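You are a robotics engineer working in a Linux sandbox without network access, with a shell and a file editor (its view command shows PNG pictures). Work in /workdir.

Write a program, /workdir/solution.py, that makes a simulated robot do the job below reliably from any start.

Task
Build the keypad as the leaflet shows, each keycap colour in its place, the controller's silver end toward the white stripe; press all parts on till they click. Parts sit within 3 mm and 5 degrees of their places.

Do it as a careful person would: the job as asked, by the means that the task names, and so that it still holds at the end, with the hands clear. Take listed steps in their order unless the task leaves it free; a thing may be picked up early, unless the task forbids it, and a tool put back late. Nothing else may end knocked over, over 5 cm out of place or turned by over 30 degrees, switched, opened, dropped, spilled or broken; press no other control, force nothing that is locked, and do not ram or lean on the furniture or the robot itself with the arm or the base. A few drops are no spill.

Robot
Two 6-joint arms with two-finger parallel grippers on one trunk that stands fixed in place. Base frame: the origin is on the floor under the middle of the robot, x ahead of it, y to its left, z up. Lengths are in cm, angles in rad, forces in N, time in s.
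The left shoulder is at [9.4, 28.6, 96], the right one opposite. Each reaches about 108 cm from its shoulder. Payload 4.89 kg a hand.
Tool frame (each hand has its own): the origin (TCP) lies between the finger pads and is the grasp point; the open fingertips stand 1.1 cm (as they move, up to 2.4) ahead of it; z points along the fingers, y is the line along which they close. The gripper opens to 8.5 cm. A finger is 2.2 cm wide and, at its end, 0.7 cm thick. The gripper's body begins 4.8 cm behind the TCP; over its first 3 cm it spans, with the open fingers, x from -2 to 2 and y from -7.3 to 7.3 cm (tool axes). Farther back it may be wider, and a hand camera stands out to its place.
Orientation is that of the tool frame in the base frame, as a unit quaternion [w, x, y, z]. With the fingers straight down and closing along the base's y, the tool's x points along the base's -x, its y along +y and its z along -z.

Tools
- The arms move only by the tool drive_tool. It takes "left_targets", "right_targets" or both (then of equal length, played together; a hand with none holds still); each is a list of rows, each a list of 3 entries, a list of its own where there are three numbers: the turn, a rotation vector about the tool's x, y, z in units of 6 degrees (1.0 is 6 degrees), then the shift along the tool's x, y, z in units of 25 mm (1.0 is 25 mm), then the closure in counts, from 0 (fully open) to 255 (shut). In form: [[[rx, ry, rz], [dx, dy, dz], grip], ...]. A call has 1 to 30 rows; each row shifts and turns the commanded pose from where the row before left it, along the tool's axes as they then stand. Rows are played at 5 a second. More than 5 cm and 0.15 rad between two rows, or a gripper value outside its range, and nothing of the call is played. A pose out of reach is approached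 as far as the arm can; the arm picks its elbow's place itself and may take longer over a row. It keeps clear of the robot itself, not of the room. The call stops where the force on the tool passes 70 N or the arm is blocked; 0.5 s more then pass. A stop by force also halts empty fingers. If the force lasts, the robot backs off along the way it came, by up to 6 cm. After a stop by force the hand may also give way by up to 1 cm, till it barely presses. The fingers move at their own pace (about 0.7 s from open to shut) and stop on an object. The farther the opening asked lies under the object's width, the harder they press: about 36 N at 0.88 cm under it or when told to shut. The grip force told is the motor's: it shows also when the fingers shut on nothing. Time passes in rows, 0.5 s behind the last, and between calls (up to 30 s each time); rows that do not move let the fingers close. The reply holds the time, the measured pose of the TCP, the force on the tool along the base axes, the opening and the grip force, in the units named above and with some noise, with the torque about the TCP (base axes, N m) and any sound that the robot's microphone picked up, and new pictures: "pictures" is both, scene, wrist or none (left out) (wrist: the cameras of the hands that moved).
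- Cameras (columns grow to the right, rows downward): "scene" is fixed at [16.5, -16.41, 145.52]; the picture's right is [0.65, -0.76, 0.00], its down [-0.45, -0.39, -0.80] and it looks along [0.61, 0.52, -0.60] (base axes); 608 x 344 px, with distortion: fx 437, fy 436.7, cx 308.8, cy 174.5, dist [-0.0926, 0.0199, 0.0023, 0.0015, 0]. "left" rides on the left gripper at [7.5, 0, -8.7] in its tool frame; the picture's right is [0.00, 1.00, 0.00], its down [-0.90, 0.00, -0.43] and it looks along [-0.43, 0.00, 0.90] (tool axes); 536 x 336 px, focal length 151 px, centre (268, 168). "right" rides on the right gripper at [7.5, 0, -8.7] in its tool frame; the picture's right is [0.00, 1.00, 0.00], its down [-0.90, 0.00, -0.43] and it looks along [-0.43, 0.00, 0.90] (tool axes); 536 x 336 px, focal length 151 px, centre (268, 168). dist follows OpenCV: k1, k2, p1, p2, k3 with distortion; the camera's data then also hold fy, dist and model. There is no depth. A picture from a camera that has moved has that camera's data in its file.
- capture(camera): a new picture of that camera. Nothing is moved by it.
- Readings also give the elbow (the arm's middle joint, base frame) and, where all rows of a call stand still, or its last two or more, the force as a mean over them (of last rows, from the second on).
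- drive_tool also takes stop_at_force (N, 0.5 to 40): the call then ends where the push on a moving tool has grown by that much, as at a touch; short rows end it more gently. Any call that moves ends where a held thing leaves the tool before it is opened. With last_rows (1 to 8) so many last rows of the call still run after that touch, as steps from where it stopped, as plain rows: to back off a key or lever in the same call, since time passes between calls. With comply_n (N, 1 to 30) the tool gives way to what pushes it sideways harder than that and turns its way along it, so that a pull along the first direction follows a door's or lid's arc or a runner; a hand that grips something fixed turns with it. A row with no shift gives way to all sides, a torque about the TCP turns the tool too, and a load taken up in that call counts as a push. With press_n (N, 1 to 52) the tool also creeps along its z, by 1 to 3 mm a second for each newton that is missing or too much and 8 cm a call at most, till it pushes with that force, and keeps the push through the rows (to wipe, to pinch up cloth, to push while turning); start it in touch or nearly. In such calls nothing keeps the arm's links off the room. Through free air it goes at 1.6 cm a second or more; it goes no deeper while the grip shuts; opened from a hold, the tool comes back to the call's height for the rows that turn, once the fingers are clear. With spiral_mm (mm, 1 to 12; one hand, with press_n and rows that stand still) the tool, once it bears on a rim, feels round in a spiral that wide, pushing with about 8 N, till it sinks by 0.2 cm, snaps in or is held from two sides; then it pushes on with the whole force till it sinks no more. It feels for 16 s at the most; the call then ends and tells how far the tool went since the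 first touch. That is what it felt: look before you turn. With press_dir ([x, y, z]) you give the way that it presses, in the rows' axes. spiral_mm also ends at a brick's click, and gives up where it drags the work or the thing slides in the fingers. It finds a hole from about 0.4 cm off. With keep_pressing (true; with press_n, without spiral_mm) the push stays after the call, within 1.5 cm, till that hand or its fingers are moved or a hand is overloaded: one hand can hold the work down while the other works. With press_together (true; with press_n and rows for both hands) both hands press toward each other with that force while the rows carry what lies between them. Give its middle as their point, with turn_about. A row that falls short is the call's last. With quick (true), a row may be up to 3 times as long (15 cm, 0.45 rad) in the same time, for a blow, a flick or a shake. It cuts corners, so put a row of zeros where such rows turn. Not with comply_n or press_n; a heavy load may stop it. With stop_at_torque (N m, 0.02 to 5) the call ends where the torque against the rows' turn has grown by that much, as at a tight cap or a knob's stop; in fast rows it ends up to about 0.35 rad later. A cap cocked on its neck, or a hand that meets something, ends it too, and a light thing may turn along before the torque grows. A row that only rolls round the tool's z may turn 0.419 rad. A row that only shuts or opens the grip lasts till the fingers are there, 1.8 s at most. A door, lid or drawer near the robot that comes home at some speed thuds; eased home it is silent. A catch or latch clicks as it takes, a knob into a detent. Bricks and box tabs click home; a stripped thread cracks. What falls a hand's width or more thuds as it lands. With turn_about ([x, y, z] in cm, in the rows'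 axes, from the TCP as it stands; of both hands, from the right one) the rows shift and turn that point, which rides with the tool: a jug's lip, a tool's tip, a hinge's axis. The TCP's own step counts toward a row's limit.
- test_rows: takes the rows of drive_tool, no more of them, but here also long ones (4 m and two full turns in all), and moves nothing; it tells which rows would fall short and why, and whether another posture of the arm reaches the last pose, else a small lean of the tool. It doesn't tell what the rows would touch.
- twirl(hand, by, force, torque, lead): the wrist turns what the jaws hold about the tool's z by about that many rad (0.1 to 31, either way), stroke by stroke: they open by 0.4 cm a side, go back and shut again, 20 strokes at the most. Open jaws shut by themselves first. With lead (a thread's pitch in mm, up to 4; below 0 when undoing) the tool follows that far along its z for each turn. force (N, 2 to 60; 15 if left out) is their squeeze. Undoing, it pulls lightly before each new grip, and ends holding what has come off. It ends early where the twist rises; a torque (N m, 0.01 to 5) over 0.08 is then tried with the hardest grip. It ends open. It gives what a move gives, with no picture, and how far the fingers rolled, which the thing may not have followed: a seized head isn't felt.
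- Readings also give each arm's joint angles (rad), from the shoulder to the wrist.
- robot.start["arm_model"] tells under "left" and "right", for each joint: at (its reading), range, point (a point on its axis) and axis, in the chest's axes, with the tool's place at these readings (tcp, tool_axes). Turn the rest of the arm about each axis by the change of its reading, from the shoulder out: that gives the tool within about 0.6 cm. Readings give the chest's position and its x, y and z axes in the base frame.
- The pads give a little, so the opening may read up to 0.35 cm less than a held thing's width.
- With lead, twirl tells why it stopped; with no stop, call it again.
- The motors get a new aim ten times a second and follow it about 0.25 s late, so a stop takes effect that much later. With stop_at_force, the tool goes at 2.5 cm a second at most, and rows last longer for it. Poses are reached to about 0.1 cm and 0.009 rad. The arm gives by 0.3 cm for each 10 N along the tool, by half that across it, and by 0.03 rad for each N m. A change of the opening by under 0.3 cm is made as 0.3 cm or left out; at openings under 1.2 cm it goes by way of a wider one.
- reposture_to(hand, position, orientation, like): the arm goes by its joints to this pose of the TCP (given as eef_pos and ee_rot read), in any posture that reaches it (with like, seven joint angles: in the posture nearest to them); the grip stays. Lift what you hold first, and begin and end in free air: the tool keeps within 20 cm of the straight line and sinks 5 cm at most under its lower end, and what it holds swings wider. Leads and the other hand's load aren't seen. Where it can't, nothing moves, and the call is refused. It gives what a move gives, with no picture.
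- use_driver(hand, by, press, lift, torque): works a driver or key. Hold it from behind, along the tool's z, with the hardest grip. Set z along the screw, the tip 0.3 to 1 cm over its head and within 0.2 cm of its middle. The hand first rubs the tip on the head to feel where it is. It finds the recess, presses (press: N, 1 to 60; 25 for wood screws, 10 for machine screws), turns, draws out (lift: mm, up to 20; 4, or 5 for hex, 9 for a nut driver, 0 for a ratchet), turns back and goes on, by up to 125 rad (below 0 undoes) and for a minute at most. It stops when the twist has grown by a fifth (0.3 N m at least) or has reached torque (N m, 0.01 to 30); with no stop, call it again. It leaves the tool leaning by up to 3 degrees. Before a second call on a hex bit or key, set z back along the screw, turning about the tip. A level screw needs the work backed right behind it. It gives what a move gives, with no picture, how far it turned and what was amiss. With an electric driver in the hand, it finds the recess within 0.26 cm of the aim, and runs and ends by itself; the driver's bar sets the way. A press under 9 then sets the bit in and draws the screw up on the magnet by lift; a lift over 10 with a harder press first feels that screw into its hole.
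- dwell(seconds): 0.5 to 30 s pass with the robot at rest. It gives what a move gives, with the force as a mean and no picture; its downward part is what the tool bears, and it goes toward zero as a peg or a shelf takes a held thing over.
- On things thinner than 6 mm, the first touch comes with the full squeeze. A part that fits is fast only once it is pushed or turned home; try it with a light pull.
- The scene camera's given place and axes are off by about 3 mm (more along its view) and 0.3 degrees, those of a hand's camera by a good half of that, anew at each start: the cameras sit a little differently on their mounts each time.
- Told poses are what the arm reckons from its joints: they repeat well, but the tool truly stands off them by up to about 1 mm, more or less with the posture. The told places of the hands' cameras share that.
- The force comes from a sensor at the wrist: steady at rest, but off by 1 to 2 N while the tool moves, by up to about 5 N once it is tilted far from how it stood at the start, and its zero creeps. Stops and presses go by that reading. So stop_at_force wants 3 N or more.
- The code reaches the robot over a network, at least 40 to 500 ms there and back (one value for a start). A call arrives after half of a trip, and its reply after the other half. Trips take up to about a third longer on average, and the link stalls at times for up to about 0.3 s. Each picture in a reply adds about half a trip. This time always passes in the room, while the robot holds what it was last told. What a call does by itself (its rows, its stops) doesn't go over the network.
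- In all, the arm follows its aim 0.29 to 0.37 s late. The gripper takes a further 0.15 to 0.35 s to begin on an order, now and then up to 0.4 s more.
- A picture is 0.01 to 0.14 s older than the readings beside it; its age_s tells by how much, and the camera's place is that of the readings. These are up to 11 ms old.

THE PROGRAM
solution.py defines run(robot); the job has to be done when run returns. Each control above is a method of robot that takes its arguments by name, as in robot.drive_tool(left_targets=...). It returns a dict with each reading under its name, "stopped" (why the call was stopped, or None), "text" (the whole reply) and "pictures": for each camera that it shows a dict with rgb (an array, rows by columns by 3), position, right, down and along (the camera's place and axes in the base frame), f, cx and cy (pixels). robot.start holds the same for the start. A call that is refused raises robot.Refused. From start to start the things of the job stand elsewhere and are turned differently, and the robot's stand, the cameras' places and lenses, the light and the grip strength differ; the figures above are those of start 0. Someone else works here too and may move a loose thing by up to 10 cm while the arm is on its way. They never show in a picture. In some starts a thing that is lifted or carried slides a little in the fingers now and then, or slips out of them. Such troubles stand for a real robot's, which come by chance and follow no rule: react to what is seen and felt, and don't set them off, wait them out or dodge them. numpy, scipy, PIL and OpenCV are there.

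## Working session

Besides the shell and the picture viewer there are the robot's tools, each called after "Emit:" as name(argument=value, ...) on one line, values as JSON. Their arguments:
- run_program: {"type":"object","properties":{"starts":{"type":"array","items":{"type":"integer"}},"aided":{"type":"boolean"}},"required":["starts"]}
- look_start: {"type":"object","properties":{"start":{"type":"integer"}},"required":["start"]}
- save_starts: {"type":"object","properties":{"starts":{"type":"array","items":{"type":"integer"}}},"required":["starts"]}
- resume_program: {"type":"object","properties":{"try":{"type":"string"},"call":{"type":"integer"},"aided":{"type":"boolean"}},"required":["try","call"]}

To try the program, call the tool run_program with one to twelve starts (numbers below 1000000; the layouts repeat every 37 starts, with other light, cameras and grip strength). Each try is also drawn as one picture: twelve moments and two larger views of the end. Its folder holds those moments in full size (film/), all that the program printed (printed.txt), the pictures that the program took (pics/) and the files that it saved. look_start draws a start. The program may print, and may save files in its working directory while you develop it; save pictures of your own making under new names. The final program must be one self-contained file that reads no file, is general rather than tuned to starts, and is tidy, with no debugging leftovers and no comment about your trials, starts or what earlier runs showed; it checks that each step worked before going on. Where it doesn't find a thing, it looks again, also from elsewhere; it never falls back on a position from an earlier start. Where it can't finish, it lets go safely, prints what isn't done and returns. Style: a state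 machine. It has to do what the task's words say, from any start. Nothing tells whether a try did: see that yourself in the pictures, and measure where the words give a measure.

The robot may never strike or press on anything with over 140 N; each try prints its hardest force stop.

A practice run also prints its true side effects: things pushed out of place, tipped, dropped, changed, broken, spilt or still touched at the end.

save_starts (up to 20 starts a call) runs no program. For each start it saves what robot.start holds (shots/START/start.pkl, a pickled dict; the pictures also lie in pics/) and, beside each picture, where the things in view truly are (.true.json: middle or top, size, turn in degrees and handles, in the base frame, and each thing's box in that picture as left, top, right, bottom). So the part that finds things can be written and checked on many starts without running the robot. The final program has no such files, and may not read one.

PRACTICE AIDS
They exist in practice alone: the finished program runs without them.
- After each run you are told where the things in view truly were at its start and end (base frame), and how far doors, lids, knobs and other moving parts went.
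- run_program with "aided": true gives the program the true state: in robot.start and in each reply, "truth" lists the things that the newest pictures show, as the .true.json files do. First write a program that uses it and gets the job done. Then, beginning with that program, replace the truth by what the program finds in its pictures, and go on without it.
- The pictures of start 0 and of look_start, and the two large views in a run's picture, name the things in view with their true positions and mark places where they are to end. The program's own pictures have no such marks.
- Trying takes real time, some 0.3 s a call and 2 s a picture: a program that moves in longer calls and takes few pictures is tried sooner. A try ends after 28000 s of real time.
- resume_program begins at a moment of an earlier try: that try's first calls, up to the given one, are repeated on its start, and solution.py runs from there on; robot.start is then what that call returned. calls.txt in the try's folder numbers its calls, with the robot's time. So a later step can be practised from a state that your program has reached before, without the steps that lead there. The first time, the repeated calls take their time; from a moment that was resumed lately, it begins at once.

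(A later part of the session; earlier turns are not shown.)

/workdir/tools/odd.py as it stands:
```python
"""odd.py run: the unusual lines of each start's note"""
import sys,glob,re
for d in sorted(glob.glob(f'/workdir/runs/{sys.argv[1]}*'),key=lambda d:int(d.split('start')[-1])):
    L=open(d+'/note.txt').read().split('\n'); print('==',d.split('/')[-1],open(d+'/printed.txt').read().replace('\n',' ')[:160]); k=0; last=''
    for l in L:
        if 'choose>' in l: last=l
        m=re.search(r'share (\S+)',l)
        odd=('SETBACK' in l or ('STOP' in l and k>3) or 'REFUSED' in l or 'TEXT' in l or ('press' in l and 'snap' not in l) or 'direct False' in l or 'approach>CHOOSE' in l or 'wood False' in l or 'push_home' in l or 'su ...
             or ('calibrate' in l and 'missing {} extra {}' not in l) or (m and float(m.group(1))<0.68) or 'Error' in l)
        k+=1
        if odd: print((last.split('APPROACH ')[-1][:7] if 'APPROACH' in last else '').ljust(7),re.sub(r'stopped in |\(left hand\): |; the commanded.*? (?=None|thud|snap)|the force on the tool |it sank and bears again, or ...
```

Emit:
run_program(starts=[1,2,3,4,5,6,36,10], aided=true)

```text
start 1: the program ran to its end; ended at 1566 s after 1059 calls; force stops 0; side effects: none; picture: runs/016_start1/film.png
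truly, at the start (base frame, cm): keypad case middle [72.1, 34.3, 75.7], turned -5.0 degrees; controller board middle [84.5, 25.7, 74.6], turned -119.0 degrees; keypad screen middle [88.2, 68.1, 75.0], turned -146.0 degrees; key switch middle [66.9, 66.5, 74.9], turned 81.0 degrees; red keycap middle [67.7, 13.0, 74.6], turned -167.0 degrees; key switch middle [73.1, 64.7, 74.9], turned 154.0 degrees; orange keycap middle [63.0, 43.1, 74.6], turned 65.0 degrees; key switch middle [88.4, 50.9, 74.9], turned 60.0 degrees; yellow keycap middle [85.4, 39.8, 74.6], turned 70.0 degrees; key switch middle [90.1, 43.4, 74.9], turned -3.0 degrees; green keycap middle [95.8, 38.6, 74.6], turned -174.0 degrees; key switch middle [84.5, 49.5, 74.9], turned -105.0 degrees; white keycap middle [89.6, 35.3, 74.6], turned 162.0 degrees; key switch middle [70.6, 22.6, 74.9], turned -179.0 degrees; pink keycap middle [64.1, 8.0, 74.6], turned -134.0 degrees; key switch middle [81.7, 62.8, 74.9], turned 127.0 degrees
truly, at the end (base frame, cm): keypad case middle [70.3, 32.6, 75.7], turned -3.0 degrees; keypad screen middle [70.3, 32.6, 77.0], turned 177.0 degrees; red keycap middle [67.2, 36.6, 77.3], turned 174.0 degrees; orange keycap middle [69.4, 36.5, 77.3], turned 87.0 degrees; yellow keycap middle [71.6, 36.4, 77.3], turned 87.0 degrees; green keycap middle [73.8, 36.3, 77.3], turned 176.0 degrees; white keycap middle [66.8, 29.0, 77.3], turned 177.0 degrees; pink keycap middle [69.0, 28.9, 77.3], turned -93.0 degrees; purple keycap middle [71.2, 28.8, 77.3], turned 87.0 degrees; key switch middle [66.8, 29.0, 76.1], turned -94.0 degrees; blue keycap middle [73.4, 28.7, 77.3], turned -3.0 degrees; brass knob middle [71.1, 21.9, 74.8], turned 16.0 degrees; brass knob middle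 [65.4, 32.9, 77.1], turned 19.0 degrees; switch holder middle [74.5, 53.8, 74.7], turned -90.0 degrees; teal kit box left front ear middle [67.4, -34.7, 74.1], turned to -0.0 degrees (shut 90.0, open 0.0); teal kit box left side middle [67.4, -23.9, 74.1], turned to 0.0 degrees (shut 90.0, open 0.0)
truly, parts that move: teal kit box left front ear turns from 90 (shut) to 0 (open) degrees: -0 at the start, -0 to -0 on the way, -0 at the end; teal kit box left side turns from 90 (shut) to 0 (open) degrees: 0 at the start, 0 to 0 on the way, 0 at the end
Not mounted: knob at (+5.0, +0.0)
calls 1059 cpu 95 {'grip!': 1, 'push_home': 1, 'carry!': 14, 'set_down': 14}

start 2: the program ran to its end; ended at 943 s after 426 calls; force stops 0; side effects: none; picture: runs/016_start2/film.png
truly, at the start (base frame, cm): keypad case middle [78.9, 36.0, 75.7], turned -89.0 degrees; controller board middle [90.7, 57.2, 74.6], turned 157.0 degrees; keypad screen middle [84.5, 67.1, 75.0], turned 122.0 degrees; key switch middle [85.2, 55.0, 74.9], turned 103.0 degrees; red keycap middle [95.9, 26.1, 74.6], turned 165.0 degrees; key switch middle [83.5, 48.6, 74.9], turned 107.0 degrees; orange keycap middle [64.4, 6.0, 74.6], turned 19.0 degrees; key switch middle [89.1, 47.8, 74.9], turned -17.0 degrees; yellow keycap middle [93.2, 44.4, 74.6], turned -75.0 degrees; key switch middle [67.2, 44.6, 74.9], turned -158.0 degrees; green keycap middle [80.1, 15.9, 74.6], turned 119.0 degrees; key switch middle [79.2, 22.8, 74.9], turned -75.0 degrees; white keycap middle [88.9, 14.1, 74.6], turned -64.0 degrees; key switch middle [94.5, 37.9, 74.9], turned 75.0 degrees; pink keycap middle [88.3, 27.9, 74.6], turned 67.0 degrees; key switch middle [65.0, 31.5, 74.9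], turned -52.0 degrees
truly, at the end (base frame, cm): keypad case middle [76.8, 34.2, 75.7], turned -87.0 degrees; keypad screen middle [76.8, 34.2, 77.0], turned 94.0 degrees; key switch middle [80.7, 31.2, 76.1], turned -177.0 degrees; red keycap middle [80.4, 37.7, 77.3], turned -87.0 degrees; key switch middle [73.2, 30.7, 76.1], turned -177.0 degrees; orange keycap middle [80.5, 35.5, 77.3], turned 93.0 degrees; yellow keycap middle [80.6, 33.3, 77.3], turned 4.0 degrees; green keycap middle [80.7, 31.2, 77.3], turned -178.0 degrees; white keycap middle [72.8, 37.3, 77.3], turned 1.0 degrees; pink keycap middle [72.9, 35.1, 77.3], turned 3.0 degrees; purple keycap middle [73.0, 32.9, 77.3], turned 94.0 degrees; blue keycap middle [73.2, 30.7, 77.3], turned 92.0 degrees; brass knob middle [76.5, 39.1, 77.1], turned 26.0 degrees; brass knob middle [77.0, 29.3, 77.1], turned 158.0 degrees; switch holder middle [74.5, 53.7, 74.7], turned -90.0 degrees; teal kit box left front ear middle [67.4, -34.7, 74.1], turned to -0.0 degrees (shut 90.0, open 0.0)
truly, parts that move: teal kit box left front ear turns from 90 (shut) to 0 (open) degrees: -0 at the start, -0 to -0 on the way, -0 at the end
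The keypad is built.
calls 426 cpu 51 {'grip!': 2, 'set_down': 4, 'carry!': 1}

start 3: the program ran to its end; ended at 1839 s after 1051 calls; force stops 0; side effects: none; picture: runs/016_start3/film.png
truly, at the start (base frame, cm): keypad case middle [79.2, 35.2, 75.7], turned -87.0 degrees; controller board middle [89.6, 49.9, 74.6], turned 85.0 degrees; keypad screen middle [94.6, 33.7, 75.0], turned 149.0 degrees; key switch middle [94.9, 47.6, 74.9], turned 10.0 degrees; red keycap middle [88.8, 23.5, 74.6], turned 121.0 degrees; key switch middle [71.0, 37.3, 74.9], turned -3.0 degrees; orange keycap middle [67.5, 32.4, 74.6], turned 119.0 degrees; key switch middle [83.0, 45.2, 74.9], turned 8.0 degrees; yellow keycap middle [79.2, 23.4, 74.6], turned 36.0 degrees; key switch middle [94.7, 43.0, 74.9], turned -76.0 degrees; green keycap middle [64.4, 19.5, 74.6], turned 14.0 degrees; key switch middle [84.0, 24.3, 74.9], turned -23.0 degrees; white keycap middle [65.0, 51.9, 74.6], turned 144.0 degrees; key switch middle [76.5, 65.3, 74.9], turned 65.0 degrees; pink keycap middle [73.0, 17.6, 74.6], turned 41.0 degrees; key switch middle [63.6, 43.9, 74.9], turned 67.0 degrees
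truly, at the end (base frame, cm): keypad case middle [77.5, 34.6, 75.7], turned -84.0 degrees; keypad screen middle [77.5, 34.6, 77.0], turned 97.0 degrees; key switch middle [81.6, 31.7, 76.1], turned 96.0 degrees; red keycap middle [80.9, 38.3, 77.3], turned -174.0 degrees; key switch middle [74.0, 30.9, 76.1], turned -84.0 degrees; orange keycap middle [81.1, 36.1, 77.3], turned -175.0 degrees; yellow keycap middle [81.4, 33.9, 77.3], turned 97.0 degrees; green keycap middle [81.6, 31.7, 77.3], turned 94.0 degrees; white keycap middle [73.3, 37.5, 77.3], turned 95.0 degrees; pink keycap middle [73.6, 35.3, 77.3], turned 95.0 degrees; purple keycap middle [73.8, 33.1, 77.3], turned 95.0 degrees; blue keycap middle [74.0, 30.9, 77.3], turned -174.0 degrees; brass knob middle [77.0, 39.5, 77.1], turned -23.0 degrees; brass knob middle [81.0, 22.8, 74.8], turned -159.0 degrees; switch holder middle [74.5, 53.7, 74.7], turned -90.0 degrees; teal kit box left front ear middle [67.4, -34.7, 74.1], turned to -0.0 degrees (shut 90.0, open 0.0)
truly, parts that move: teal kit box left front ear turns from 90 (shut) to 0 (open) degrees: -0 at the start, -0 to -0 on the way, -0 at the end
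Not mounted: knob at (+5.0, +0.0)
calls 1051 cpu 72 {'carry!': 14, 'set_down': 14}

start 4: the program ran to its end; ended at 2262 s after 1852 calls; force stops 0; side effects: none; picture: runs/016_start4/film.png
truly, at the start (base frame, cm): keypad case middle [86.3, 36.0, 75.7], turned 177.0 degrees; controller board middle [94.7, 22.9, 74.6], turned 90.0 degrees; keypad screen middle [86.6, 64.9, 75.0], turned -23.0 degrees; key switch middle [72.1, 63.5, 74.8], turned 122.0 degrees; red keycap middle [75.7, 33.6, 74.6], turned 153.0 degrees; key switch middle [62.8, 65.0, 74.9], turned 81.0 degrees; orange keycap middle [84.4, 25.8, 74.6], turned 178.0 degrees; key switch middle [81.1, 50.1, 74.9], turned 158.0 degrees; yellow keycap middle [89.0, 25.8, 74.6], turned -14.0 degrees; key switch middle [73.2, 29.3, 74.9], turned 112.0 degrees; green keycap middle [71.1, 14.3, 74.6], turned 48.0 degrees; key switch middle [69.1, 42.5, 74.9], turned -152.0 degrees; white keycap middle [76.1, 16.1, 74.6], turned 51.0 degrees; key switch middle [83.0, 56.6, 74.9], turned -13.0 degrees; pink keycap middle [89.3, 12.5, 74.6], turned -125.0 degrees; key switch middle [63.5, 51.1, 74.9], turned 115.0 degrees
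truly, at the end (base frame, cm): keypad case middle [84.6, 35.1, 75.7], turned 172.0 degrees; keypad screen middle [84.6, 35.1, 77.0], turned -8.0 degrees; red keycap middle [87.3, 30.8, 77.3], turned 173.0 degrees; orange keycap middle [85.1, 31.1, 77.3], turned 172.0 degrees; yellow keycap middle [83.0, 31.5, 77.3], turned -7.0 degrees; green keycap middle [80.8, 31.8, 77.3], turned 81.0 degrees; white keycap middle [88.4, 38.3, 77.3], turned 82.0 degrees; pink keycap middle [86.2, 38.7, 77.3], turned -98.0 degrees; purple keycap middle [84.1, 39.0, 77.3], turned -99.0 degrees; blue keycap middle [81.9, 39.3, 77.3], turned 82.0 degrees; brass knob middle [83.4, 24.6, 74.8], turned -115.0 degrees; brass knob middle [77.2, 23.8, 74.8], turned 45.0 degrees; switch holder middle [72.3, 53.8, 74.7], turned -83.0 degrees; teal kit box left front ear middle [67.4, -34.7, 74.1], turned to -0.0 degrees (shut 90.0, open 0.0); teal kit box left side middle [67.4, -23.9, 74.1], turned to 0.0 degrees (shut 90.0, open 0.0); teal kit box left back ear middle [67.4, -13.2, 74.1], turned to 0.0 degrees (shut 90.0, open 0.0)
truly, parts that move: teal kit box left front ear turns from 90 (shut) to 0 (open) degrees: -0 at the start, -0 to -0 on the way, -0 at the end; teal kit box left side turns from 90 (shut) to 0 (open) degrees: 0 at the start, 0 to 0 on the way, 0 at the end; teal kit box left back ear turns from 90 (shut) to 0 (open) degrees: 0 at the start, 0 to 0 on the way, 0 at the end
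Not mounted: knob at (-5.0, +0.0); knob at (+5.0, +0.0)
calls 1852 cpu 152 {'set_down': 30, 'carry!': 29}

start 5: the program ran to its end; ended at 2953 s after 1662 calls; force stops 0; side effects: none; picture: runs/016_start5/film.png
truly, at the start (base frame, cm): keypad case middle [80.7, 31.2, 75.7], turned 100.0 degrees; controller board middle [86.4, 54.5, 74.6], turned -167.0 degrees; keypad screen middle [66.0, 33.7, 75.0], turned 119.0 degrees; key switch middle [90.2, 42.0, 74.9], turned -83.0 degrees; red keycap middle [79.8, 17.9, 74.6], turned -14.0 degrees; key switch middle [86.0, 61.4, 74.9], turned 146.0 degrees; orange keycap middle [75.0, 43.1, 74.6], turned -13.0 degrees; key switch middle [64.1, 54.1, 74.9], turned -1.0 degrees; yellow keycap middle [66.1, 41.4, 74.6], turned 175.0 degrees; key switch middle [69.0, 67.7, 74.9], turned 128.0 degrees; green keycap middle [89.6, 28.9, 74.6], turned 1.0 degrees; key switch middle [71.1, 36.8, 74.9], turned -157.0 degrees; white keycap middle [88.6, 18.3, 74.6], turned -163.0 degrees; key switch middle [89.8, 49.9, 74.9], turned 146.0 degrees; pink keycap middle [98.4, 25.3, 74.6], turned 2.0 degrees; key switch middle [63.3, 63.5, 74.9], turned 87.0 degrees
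truly, at the end (base frame, cm): keypad case middle [77.7, 28.8, 75.7], turned 102.0 degrees; keypad screen middle [77.7, 28.8, 77.0], turned 102.0 degrees; red keycap middle [74.7, 24.8, 77.3], turned -79.0 degrees; orange keycap middle [74.2, 26.9, 77.3], turned -80.0 degrees; yellow keycap middle [73.8, 29.1, 77.3], turned 102.0 degrees; green keycap middle [73.3, 31.2, 77.3], turned -78.0 degrees; white keycap middle [82.1, 26.3, 77.3], turned 102.0 degrees; key switch middle [73.3, 31.2, 76.1], turned 101.0 degrees; pink keycap middle [81.7, 28.5, 77.3], turned -80.0 degrees; key switch middle [80.8, 32.8, 76.1], turned -78.0 degrees; purple keycap middle [81.2, 30.6, 77.3], turned 102.0 degrees; blue keycap middle [80.8, 32.8, 77.3], turned 102.0 degrees; brass knob middle [91.4, 36.0, 74.8], turned -120.0 degrees; brass knob middle [76.7, 33.6, 77.1], turned -147.0 degrees; switch holder middle [74.5, 53.7, 74.7], turned -90.0 degrees; teal kit box left front ear middle [67.4, -34.7, 74.1], turned to -0.0 degrees (shut 90.0, open 0.0)
truly, parts that move: teal kit box left front ear turns from 90 (shut) to 0 (open) degrees: -0 at the start, -0 to -0 on the way, -0 at the end
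Not mounted: knob at (-5.0, +0.0)
calls 1662 cpu 122 {'set_down': 29, 'carry!': 22, 'grip!': 1, 'set_down!': 1}

start 6: the program ran to its end; ended at 903 s after 441 calls; force stops 0; side effects: none; picture: runs/016_start6/film.png
truly, at the start (base frame, cm): keypad case middle [79.7, 31.3, 75.7], turned -87.0 degrees; controller board middle [88.9, 29.0, 74.6], turned -108.0 degrees; keypad screen middle [91.8, 58.1, 75.0], turned -134.0 degrees; key switch middle [89.4, 48.4, 74.9], turned 125.0 degrees; red keycap middle [87.2, 16.3, 74.6], turned 57.0 degrees; key switch middle [66.3, 36.8, 74.9], turned 76.0 degrees; orange keycap middle [78.3, 18.3, 74.6], turned -123.0 degrees; key switch middle [61.0, 59.0, 74.9], turned 169.0 degrees; yellow keycap middle [71.2, 39.5, 74.6], turned -34.0 degrees; key switch middle [68.4, 54.7, 74.9], turned 79.0 degrees; green keycap middle [89.0, 24.0, 74.6], turned 42.0 degrees; key switch middle [92.5, 33.5, 74.9], turned -101.0 degrees; white keycap middle [93.7, 38.5, 74.6], turned 23.0 degrees; key switch middle [71.4, 46.4, 74.8], turned -114.0 degrees; pink keycap middle [94.2, 50.9, 74.6], turned 0.0 degrees; key switch middle [91.7, 18.0, 74.9], turned 107.0 degrees
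truly, at the end (base frame, cm): keypad case middle [77.2, 30.2, 75.7], turned -86.0 degrees; keypad screen middle [77.2, 30.2, 77.0], turned -86.0 degrees; red keycap middle [80.8, 33.8, 77.3], turned 4.0 degrees; orange keycap middle [80.9, 31.6, 77.3], turned -177.0 degrees; yellow keycap middle [81.1, 29.4, 77.3], turned -85.0 degrees; green keycap middle [81.2, 27.2, 77.3], turned 94.0 degrees; white keycap middle [73.2, 33.3, 77.3], turned 93.0 degrees; key switch middle [71.4, 46.4, 74.8], turned -114.0 degrees; pink keycap middle [73.4, 31.1, 77.3], turned -87.0 degrees; purple keycap middle [73.5, 28.9, 77.3], turned -87.0 degrees; blue keycap middle [69.7, 18.5, 74.6], turned 94.0 degrees; brass knob middle [76.9, 35.1, 77.1], turned 95.0 degrees; brass knob middle [77.6, 25.3, 77.1], turned -108.0 degrees; switch holder middle [76.9, 49.1, 74.7], turned -90.0 degrees; teal kit box left front ear middle [67.4, -34.7, 74.1], turned to -0.0 degrees (shut 90.0, open 0.0); teal kit box left side middle [67.4, -23.9, 74.1], turned to 0.0 degrees (shut 90.0, open 0.0)
truly, parts that move: teal kit box left front ear turns from 90 (shut) to 0 (open) degrees: -0 at the start, -0 to -0 on the way, -0 at the end; teal kit box left side turns from 90 (shut) to 0 (open) degrees: 0 at the start, 0 to 0 on the way, 0 at the end
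Not mounted: switch at (+3.3, -3.8); blue keycap at (+3.3, -3.8)
calls 441 cpu 104 {'grip!': 17}

start 36: the program ran to its end; ended at 1822 s after 1069 calls; force stops 0; side effects: none; picture: runs/016_start36/film.png
truly, at the start (base frame, cm): keypad case middle [75.7, 34.4, 75.7], turned 151.0 degrees; controller board middle [63.6, 49.4, 74.6], turned 33.0 degrees; keypad screen middle [67.8, 64.1, 75.0], turned -36.0 degrees; key switch middle [63.0, 59.0, 74.9], turned -1.0 degrees; red keycap middle [89.8, 31.1, 74.6], turned -106.0 degrees; key switch middle [67.7, 18.9, 74.9], turned 152.0 degrees; orange keycap middle [68.4, 11.9, 74.6], turned -89.0 degrees; key switch middle [72.2, 16.3, 74.9], turned -76.0 degrees; yellow keycap middle [63.3, 5.8, 74.6], turned 37.0 degrees; key switch middle [63.6, 25.1, 74.9], turned -49.0 degrees; green keycap middle [91.9, 47.1, 74.6], turned 77.0 degrees; key switch middle [87.4, 50.7, 74.9], turned -79.0 degrees; white keycap middle [94.0, 36.4, 74.6], turned -129.0 degrees; key switch middle [74.5, 57.9, 75.5], turned 81.0 degrees; pink keycap middle [85.2, 46.6, 74.6], turned 135.0 degrees; key switch middle [74.9, 71.2, 74.9], turned 33.0 degrees
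truly, at the end (base frame, cm): keypad case middle [73.4, 33.5, 75.7], turned 150.0 degrees; keypad screen middle [73.4, 33.5, 77.0], turned -29.0 degrees; key switch middle [72.5, 38.5, 76.1], turned -30.0 degrees; red keycap middle [74.3, 28.6, 77.3], turned -120.0 degrees; key switch middle [68.6, 31.9, 76.1], turned 150.0 degrees; orange keycap middle [72.4, 29.7, 77.3], turned -121.0 degrees; yellow keycap middle [70.5, 30.8, 77.3], turned -31.0 degrees; green keycap middle [68.6, 31.9, 77.3], turned 60.0 degrees; white keycap middle [78.2, 35.1, 77.3], turned -120.0 degrees; pink keycap middle [76.3, 36.2, 77.3], turned 58.0 degrees; purple keycap middle [74.4, 37.4, 77.3], turned -31.0 degrees; blue keycap middle [72.5, 38.5, 77.3], turned 60.0 degrees; brass knob middle [84.2, 23.1, 74.8], turned 84.0 degrees; brass knob middle [69.2, 36.0, 77.1], turned -8.0 degrees; switch holder middle [75.9, 52.5, 74.7], turned -99.0 degrees; teal kit box left front ear middle [67.4, -34.7, 74.1], turned to -0.0 degrees (shut 90.0, open 0.0)
truly, parts that move: teal kit box left front ear turns from 90 (shut) to 0 (open) degrees: -0 at the start, -0 to -0 on the way, -0 at the end
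Not mounted: knob at (-5.0, +0.0)
calls 1069 cpu 79 {'set_down': 15, 'push_home': 1, 'carry!': 14}

start 10: the program ran to its end; ended at 2399 s after 1135 calls; force stops 0; side effects: none; picture: runs/016_start10/film.png
truly, at the start (base frame, cm): keypad case middle [84.2, 37.3, 75.7], turned -75.0 degrees; controller board middle [101.4, 57.0, 74.6], turned 142.0 degrees; keypad screen middle [92.0, 25.1, 75.0], turned -21.0 degrees; key switch middle [69.3, 56.5, 74.9], turned -44.0 degrees; red keycap middle [97.2, 33.5, 74.6], turned 33.0 degrees; key switch middle [74.2, 39.2, 74.9], turned -51.0 degrees; orange keycap middle [76.4, 17.3, 74.6], turned 70.0 degrees; key switch middle [69.8, 29.1, 74.9], turned 150.0 degrees; yellow keycap middle [91.0, 20.1, 74.6], turned 180.0 degrees; key switch middle [93.9, 60.5, 74.9], turned 179.0 degrees; green keycap middle [77.6, 26.0, 74.6], turned -50.0 degrees; key switch middle [77.1, 65.4, 74.9], turned 121.0 degrees; white keycap middle [69.0, 11.1, 74.6], turned 161.0 degrees; key switch middle [98.0, 51.2, 74.9], turned 90.0 degrees; pink keycap middle [69.3, 15.3, 74.6], turned 158.0 degrees; key switch middle [89.0, 60.4, 74.9], turned 52.0 degrees
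truly, at the end (base frame, cm): 
Not mounted: screen at (+0.0, +0.0); knob at (+5.0, +0.0)
calls 1135 cpu 130 {'set_down': 16, 'survey': 77, 'carry!': 12}
```

```bash
cd /workdir; python tools/odd.py 016 150 > v/odd.txt; awk '/^==/{n=0} {n++; if(n<=16) print}' v/odd.txt
```

```text
== 016_start1 Not mounted: knob at (+5.0, +0.0) calls 1059 cpu 95 {'grip!': 1, 'push_home': 1, 'carry!': 14, 'set_down': 14} 
        7   54.9 calibrate>CHOOSE [ 0.03 -0.21  0.07 -0.36 -0.    0.02] missing {} extra {'controller': 1}
switch  111  243.0 grip SETBACK ['grip:1281', 'check:1113'] w 0.77
switch  [116] STOP row 1 the held thing left the toolNone [84.52, 49.62, 82.31] [-0.6, -0.3, -0.6]
white k [214] press 25 3 at [67.05 29.87 79.52] None  [' [-0.75, -0.24, 0.0]'] F [1.9, -10.8, 10.8] w 1.8
white k 214  439.9 push_home>CHOOSE
knob at 311  662.4 carry SETBACK ['carry:1334'] w 1.96
knob at 351  664.1 recover>SET_DOWN
knob at 365  730.5 carry SETBACK ['carry:1334'] w 1.96
knob at 405  732.2 recover>SET_DOWN
knob at 419  798.9 carry SETBACK ['carry:1334'] w 2.01
knob at 459  800.6 recover>SET_DOWN
knob at 473  867.2 carry SETBACK ['carry:1334'] w 2.01
knob at 513  869.0 recover>SET_DOWN
knob at 527  935.6 carry SETBACK ['carry:1334'] w 1.96
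knob at 567  937.3 recover>SET_DOWN
== 016_start2 The keypad is built. calls 426 cpu 51 {'grip!': 2, 'set_down': 4, 'carry!': 1} 
switch  53  123.0 approach>CHOOSE [83.59 48.58 74.83] tilt 0 share 0.89 wood True ERR [-5.51  0.78 -0.07] yaw 32 true tilt 0
switch  125  277.9 approach>GRIP [81.01 55.03 74.69] tilt 102 share 0.74 wood True ERR [ 0.01  0.03 -0.11] yaw -1 true tilt 102 | direct False yaw 103 lean 45
switch  [131] STOP row 10 changed by as much as was askedNone [80.76, 56.34, 77.06] [-0.5, -0.2, -1.0]
switch  129  286.8 grip SETBACK ['grip:1270', 'check:1113'] w 2.81
switch  134  304.2 approach>GRIP [81.01 55.02 74.69] tilt 102 share 0.73 wood True ERR [ 0.01  0.02 -0.11] yaw -0 true tilt 102 | direct False yaw -76 lean -1
switch  [140] STOP row 9 changed by as much as was askedNone [80.77, 55.95, 77.26] [-0.9, 0.1, -0.2]
switch  138  312.6 grip SETBACK ['grip:1270', 'check:1113'] w 2.74
switch  143  329.0 approach>GRIP [81.01 55.03 74.69] tilt 102 share 0.73 wood True ERR [ 0.01  0.03 -0.11] yaw 1 true tilt 102 | direct False yaw 105 lean 22>
switch  [149] STOP row 10 changed by as much as was askedNone [81.07, 55.35, 76.94] [0.1, 0.3, 0.0]
switch  159  367.5 approach>GRIP [83.86 48.13 74.7 ] tilt 72 share 0.86 wood True ERR [ 0.06  0.03 -0.1 ] yaw 1 true tilt 73 | direct False yaw 89 lean 45>-27
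switch  [172] STOP row 4 changed by as much as was askedNone [83.39, 50.89, 76.85] [-0.6, -0.3, -0.5]
red key 188  428.1 approach>GRIP [95.88 26.07 74.55] tilt 0 share 0.92 wood True ERR [-0.02 -0.03 -0.05] yaw -0 true tilt 0 | direct False yaw -15 lean -7>-7 
knob at 366  896.1 carry SETBACK ['carry:1334'] w 1.96
knob at 403  898.2 recover>SET_DOWN
== 016_start3 Not mounted: knob at (+5.0, +0.0) calls 1051 cpu 72 {'carry!': 14, 'set_down': 14} 
knob at 309  681.3 carry SETBACK ['carry:1334'] w 1.96
knob at 349  682.9 recover>SET_DOWN
knob at 363  770.3 carry SETBACK ['carry:1334'] w 1.96
knob at 403  771.8 recover>SET_DOWN
knob at 417  859.3 carry SETBACK ['carry:1334'] w 1.96
knob at 457  860.9 recover>SET_DOWN
knob at [463] STOP row 4 changed by as much as was askedNone [81.84, 22.93, 76.77] [-0.2, 0.9, 0.1]
knob at 471  949.3 carry SETBACK ['carry:1334'] w 1.96
knob at 511  950.8 recover>SET_DOWN
knob at 525 1039.2 carry SETBACK ['carry:1334'] w 1.96
knob at 565 1040.8 recover>SET_DOWN
knob at 579 1128.7 carry SETBACK ['carry:1334'] w 1.96
knob at 619 1130.2 recover>SET_DOWN
knob at 633 1211.2 carry SETBACK ['carry:1334'] w 1.96
knob at 670 1212.7 recover>SET_DOWN
== 016_start4 Not mounted: knob at (-5.0, +0.0); knob at (+5.0, +0.0) calls 1852 cpu 152 {'set_down': 30, 'carry!': 29} 
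switch  69  134.6 approach>GRIP [72.01 63.53 74.72] tilt 102 share 0.85 wood True ERR [-0.09  0.03 -0.08] yaw 3 true tilt 102 | direct False yaw -55 lean -22>
blue ke [266] press 25 3 at [82.71 39.4  79.44] None  [' [-0.21, 0.06, -0.04]'] F [2.4, 2.2, 7.2] w 1.8
control 275  551.1 carry SETBACK ['carry:1334'] w 1.87
control 324  552.3 recover>SET_DOWN
knob at 366  666.2 carry SETBACK ['carry:1334'] w 2.0
knob at 408  667.4 recover>SET_DOWN
knob at 422  721.3 carry SETBACK ['carry:1334'] w 2.05
knob at 462  722.6 recover>SET_DOWN
knob at 476  780.4 carry SETBACK ['carry:1334'] w 1.96
knob at 518  781.7 recover>SET_DOWN
knob at 532  840.4 carry SETBACK ['carry:1334'] w 2.0
knob at 574  841.7 recover>SET_DOWN
knob at 588  896.6 carry SETBACK ['carry:1334'] w 2.05
knob at 628  897.9 recover>SET_DOWN
knob at 642  953.2 carry SETBACK ['carry:1334'] w 2.05
== 016_start5 Not mounted: knob at (-5.0, +0.0) calls 1662 cpu 122 {'set_down': 29, 'carry!': 22, 'grip!': 1, 'set_down!': 1} 
switch  25   55.6 approach>GRIP [85.95 61.44 74.9 ] tilt 0 share 0.61 wood True ERR [-0.05  0.04  0.  ] yaw -5 true tilt 0 | direct True yaw -39 lean 0>0 cost
switch  67  127.4 approach>GRIP [89.76 49.92 74.9 ] tilt 0 share 0.63 wood True ERR [-0.04  0.02  0.  ] yaw -6 true tilt 0 | direct True yaw -40 lean 0>0 cost
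switch  95  175.1 approach>CHOOSE [71.06 36.87 74.9 ] tilt 0 share 0.75 wood True ERR [ 1.16 -5.83  0.1 ] yaw -4 true tilt 91
switch  97  184.9 approach>GRIP [69.95 42.62 74.76] tilt 102 share 0.79 wood True ERR [ 0.05 -0.08 -0.04] yaw 1 true tilt 91 | direct False yaw -65 lean -30>3
switch  112  223.6 approach>GRIP [66.17 45.98 74.83] tilt 140 share 0.84 wood True ERR [-0.03  0.08  0.03] yaw -1 true tilt 141 | direct False yaw 89 lean -22
switch  129  256.0 approach>GRIP [64.61 47.38 74.77] tilt 72 share 0.83 wood True ERR [ 0.01  0.08 -0.03] yaw 1 true tilt 73 | direct False yaw 2 lean -30>42 
switch  [179] STOP row 7 the held thing left the toolthud [74.47, 48.14, 82.21] [0.1, 0.2, 0.5]
switch  178  345.4 carry SETBACK ['carry:1319', 'travel:1126', 'check:1113'] w 0.0
switch  182  360.6 approach>GRIP [87.57 66.55 74.83] tilt 140 share 0.79 wood True ERR [-0.03  0.05  0.03] yaw -1 true tilt 141 | direct False yaw -28 lean 7>
switch  197  391.1 approach>GRIP [82.2  66.1  74.76] tilt 102 share 0.84 wood True ERR [-0.    0.1  -0.04] yaw 2 true tilt 102 | direct False yaw 91 lean 45>-
switch  TEXT ['the left forearm leant on something, up to 38 N', 'hardest press of base, trunk or arm so far: 37 N']
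switch  [203] STOP row 6 the arm was blocked (forearm on something outside)None [82.41, 65.75, 79.67] [2.4, -0.6, -1.7]
switch  TEXT ['the left forearm leant on something, up to 71 N', 'hardest press of base, trunk or arm so far: 67 N', 'stops so far: 1']
switch  201  398.8 grip SETBACK ['grip:1270', 'check:1113'] w 2.77
switch  TEXT ['hardest press of base, trunk or arm so far: 67 N', 'stops so far: 1']
== 016_start6 Not mounted: switch at (+3.3, -3.8); blue keycap at (+3.3, -3.8) calls 441 cpu 104 {'grip!': 17} 
        7   47.0 calibrate>CHOOSE [ 0.04 -0.03  0.04 -0.2   0.04  0.  ] missing {'switch': 1} extra {}
switch  109  203.3 approach>GRIP [71.43 46.57 74.77] tilt 102 share 0.64 wood True ERR [ 0.03  0.17 -0.03] yaw -1 true tilt 102 | direct False yaw 65 lean -7>
switch  [115] STOP row 8 changed by as much as was askedNone [71.09, 45.93, 77.81] [-0.8, 0.4, 1.7]
switch  113  209.9 grip SETBACK ['grip:1270', 'check:1113'] w 2.75
switch  118  224.1 approach>GRIP [71.43 46.6  74.77] tilt 102 share 0.65 wood True ERR [ 0.03  0.2  -0.03] yaw -1 true tilt 102 | direct False yaw -115 lean 0
switch  [124] STOP row 9 changed by as much as was askedNone [71.22, 46.02, 77.8] [-0.6, -0.2, 0.6]
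switch  122  230.9 grip SETBACK ['grip:1270', 'check:1113'] w 2.68
switch  127  244.9 approach>GRIP [71.38 46.57 74.77] tilt 102 share 0.63 wood True ERR [-0.02  0.17 -0.03] yaw 0 true tilt 102 | direct False yaw 66 lean -30>
switch  [133] STOP row 9 changed by as much as was askedNone [70.88, 45.5, 77.86] [-0.2, 1.3, 0.1]
switch  131  251.7 grip SETBACK ['grip:1270', 'check:1113'] w 2.68
switch  150  294.3 approach>GRIP [71.41 46.6  74.77] tilt 102 share 0.68 wood True ERR [ 0.01  0.2  -0.03] yaw -0 true tilt 102 | direct False yaw 66 lean -30
switch  [156] STOP row 8 changed by as much as was askedNone [70.9, 45.51, 77.89] [-1.0, 1.4, 0.3]
switch  154  300.9 grip SETBACK ['grip:1270', 'check:1113'] w 2.75
switch  159  314.8 approach>GRIP [71.43 46.63 74.77] tilt 102 share 0.72 wood True ERR [ 0.03  0.23 -0.03] yaw 0 true tilt 102 | direct False yaw 66 lean -7>4
switch  [165] STOP row 8 changed by as much as was askedNone [71.14, 45.91, 77.79] [-1.1, 0.4, 1.2]
== 016_start10 Not mounted: screen at (+0.0, +0.0); knob at (+5.0, +0.0) calls 1135 cpu 130 {'set_down': 16, 'survey': 77, 'carry!': 12} 
        7   60.9 calibrate>CHOOSE [-0.02 -0.24 -0.13 -0.44  0.15  0.05] missing {} extra {'white keycap': 2, 'screen': 1}
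switch  67  151.8 approach>GRIP [97.97 51.31 74.89] tilt 0 share 0.89 wood True ERR [-0.03  0.11 -0.01] yaw -2 true tilt 0 | direct False yaw -2 lean -7>-7 co
red key 150  337.7 approach>GRIP [97.1  33.6  74.61] tilt 0 share 0.88 wood True ERR [-0.1   0.1   0.01] yaw -1 true tilt 0 | direct False yaw 32 lean -7>-7 c
green k [222] press 25 3 at [87.49 34.48 79.58] None  [' [-0.25, 0.1, 0.0]'] F [1.0, -9.5, 8.3] w 1.8
green k [223] press 25 5 at [86.72 34.63 79.58] None  [' [-0.76, 0.16, 0.0]'] F [3.0, -8.3, 8.8] w 1.8
control 291  691.8 approach>GRIP [101.34  57.12  74.59] tilt 0 share 0.89 wood True ERR [-0.06  0.12 -0.01] yaw -1 true tilt 0 | direct False yaw -39 lean -22
control [321] press 25 3 at [80.75 35.9  79.19] None   [' [-0.5, -0.15, 0.01]'] F [-0.3, -1.1, 4.0] w 1.89
screen  324  772.6 approach>CHOOSE [92.06 25.11 74.96] tilt 0 share 0.88 wood True ERR [-9.54 -0.29 -0.04] yaw 2 true tilt 0
screen  326  777.9 approach>CHOOSE [94.71 -3.49 74.94] tilt 180 share 0.54 wood True ERR [ -6.89 -28.89  -0.06] yaw 85 true tilt 0
        328  784.4 survey>CHOOSE
        332  791.1 survey>CHOOSE
        334  796.2 survey>CHOOSE
        336  800.5 survey>CHOOSE
        338  803.4 survey>CHOOSE
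        340  808.0 survey>CHOOSE
== 016_start36 Not mounted: knob at (-5.0, +0.0) calls 1069 cpu 79 {'set_down': 15, 'push_home': 1, 'carry!': 14} 
        7   55.1 calibrate>CHOOSE [ 0.05 -0.23 -0.2  -0.17  0.09 -0.01] missing {} extra {'white keycap': 1}
switch  25   66.1 approach>GRIP [74.5  57.95 75.5 ] tilt 0 share 0.88 wood False ERR [-0.    0.05  0.  ] yaw 1 true tilt 0 | direct True yaw 82 lean 0>0 cost 
control 251  529.8 approach>GRIP [63.68 49.62 74.55] tilt 0 share 0.93 wood True ERR [ 0.08  0.22 -0.05] yaw 0 true tilt 0 | direct False yaw 33 lean 0>0 cost
control [276] press 25 3 at [74.43 33.54 78.97] None   [' [-0.19, -0.35, -0.04]'] F [-0.9, 0.0, 3.0] w 1.88
control 276  599.2 push_home>CHOOSE
screen  [295] press 25 3 at [74.15 33.81 79.57] None   [' [-0.43, 0.28, 0.02]'] F [-1.4, 0.0, 3.1] w 4.79
knob at 304  710.5 carry SETBACK ['carry:1334'] w 2.05
knob at 344  712.4 recover>SET_DOWN
knob at 358  791.1 carry SETBACK ['carry:1334'] w 2.05
knob at 398  793.0 recover>SET_DOWN
knob at 412  872.1 carry SETBACK ['carry:1334'] w 1.95
knob at 452  874.1 recover>SET_DOWN
knob at 466  957.5 carry SETBACK ['carry:1334'] w 1.95
knob at 506  959.5 recover>SET_DOWN
knob at 520 1039.4 carry SETBACK ['carry:1334'] w 1.95
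```

```bash
cd /workdir && ls src tools exp runs | head -100 && wc -l src/*
```

```text
exp:
common.py
dev.py
e1.py
e2.py
e3.py
e4.py
e5.py

runs:
003_start6
004_start0
005_start0
006_start0
007_start0
007_start1
007_start10
007_start2
007_start3
007_start36
007_start4
007_start5
007_start6
007_start7
007_start8
007_start9
008_start0
009_start0
010_start11
010_start12
010_start13
010_start14
010_start15
010_start16
010_start17
010_start18
011_start0
012_start0
013_start0
014_start0
015_start0
016_start1
016_start10
016_start2
016_start3
016_start36
016_start4
016_start5
016_start6

src:
a_head.py
b_kit.py
c_view.py
d_case.py
e_parts.py
e_spots.py
f_arm.py
g_plan.py
h_job.py

tools:
alltruth.py
an3.py
base.py
data.py
lib.py
mk.py
odd.py
rect.py
rv.py
samples.py
sheet.py
t1.py
t10.py
t11.py
t12.py
t13.py
t14.py
t15.py
t16.py
t2.py
t3.py
t4.py
t5.py
t6.py
t7.py
t8.py
t9.py
tr.py
up.py
   78 src/a_head.py
  158 src/b_kit.py
  104 src/c_view.py
  170 src/d_case.py
  159 src/e_parts.py
  101 src/e_spots.py
   85 src/f_arm.py
  174 src/g_plan.py
  364 src/h_job.py
 1393 total
```

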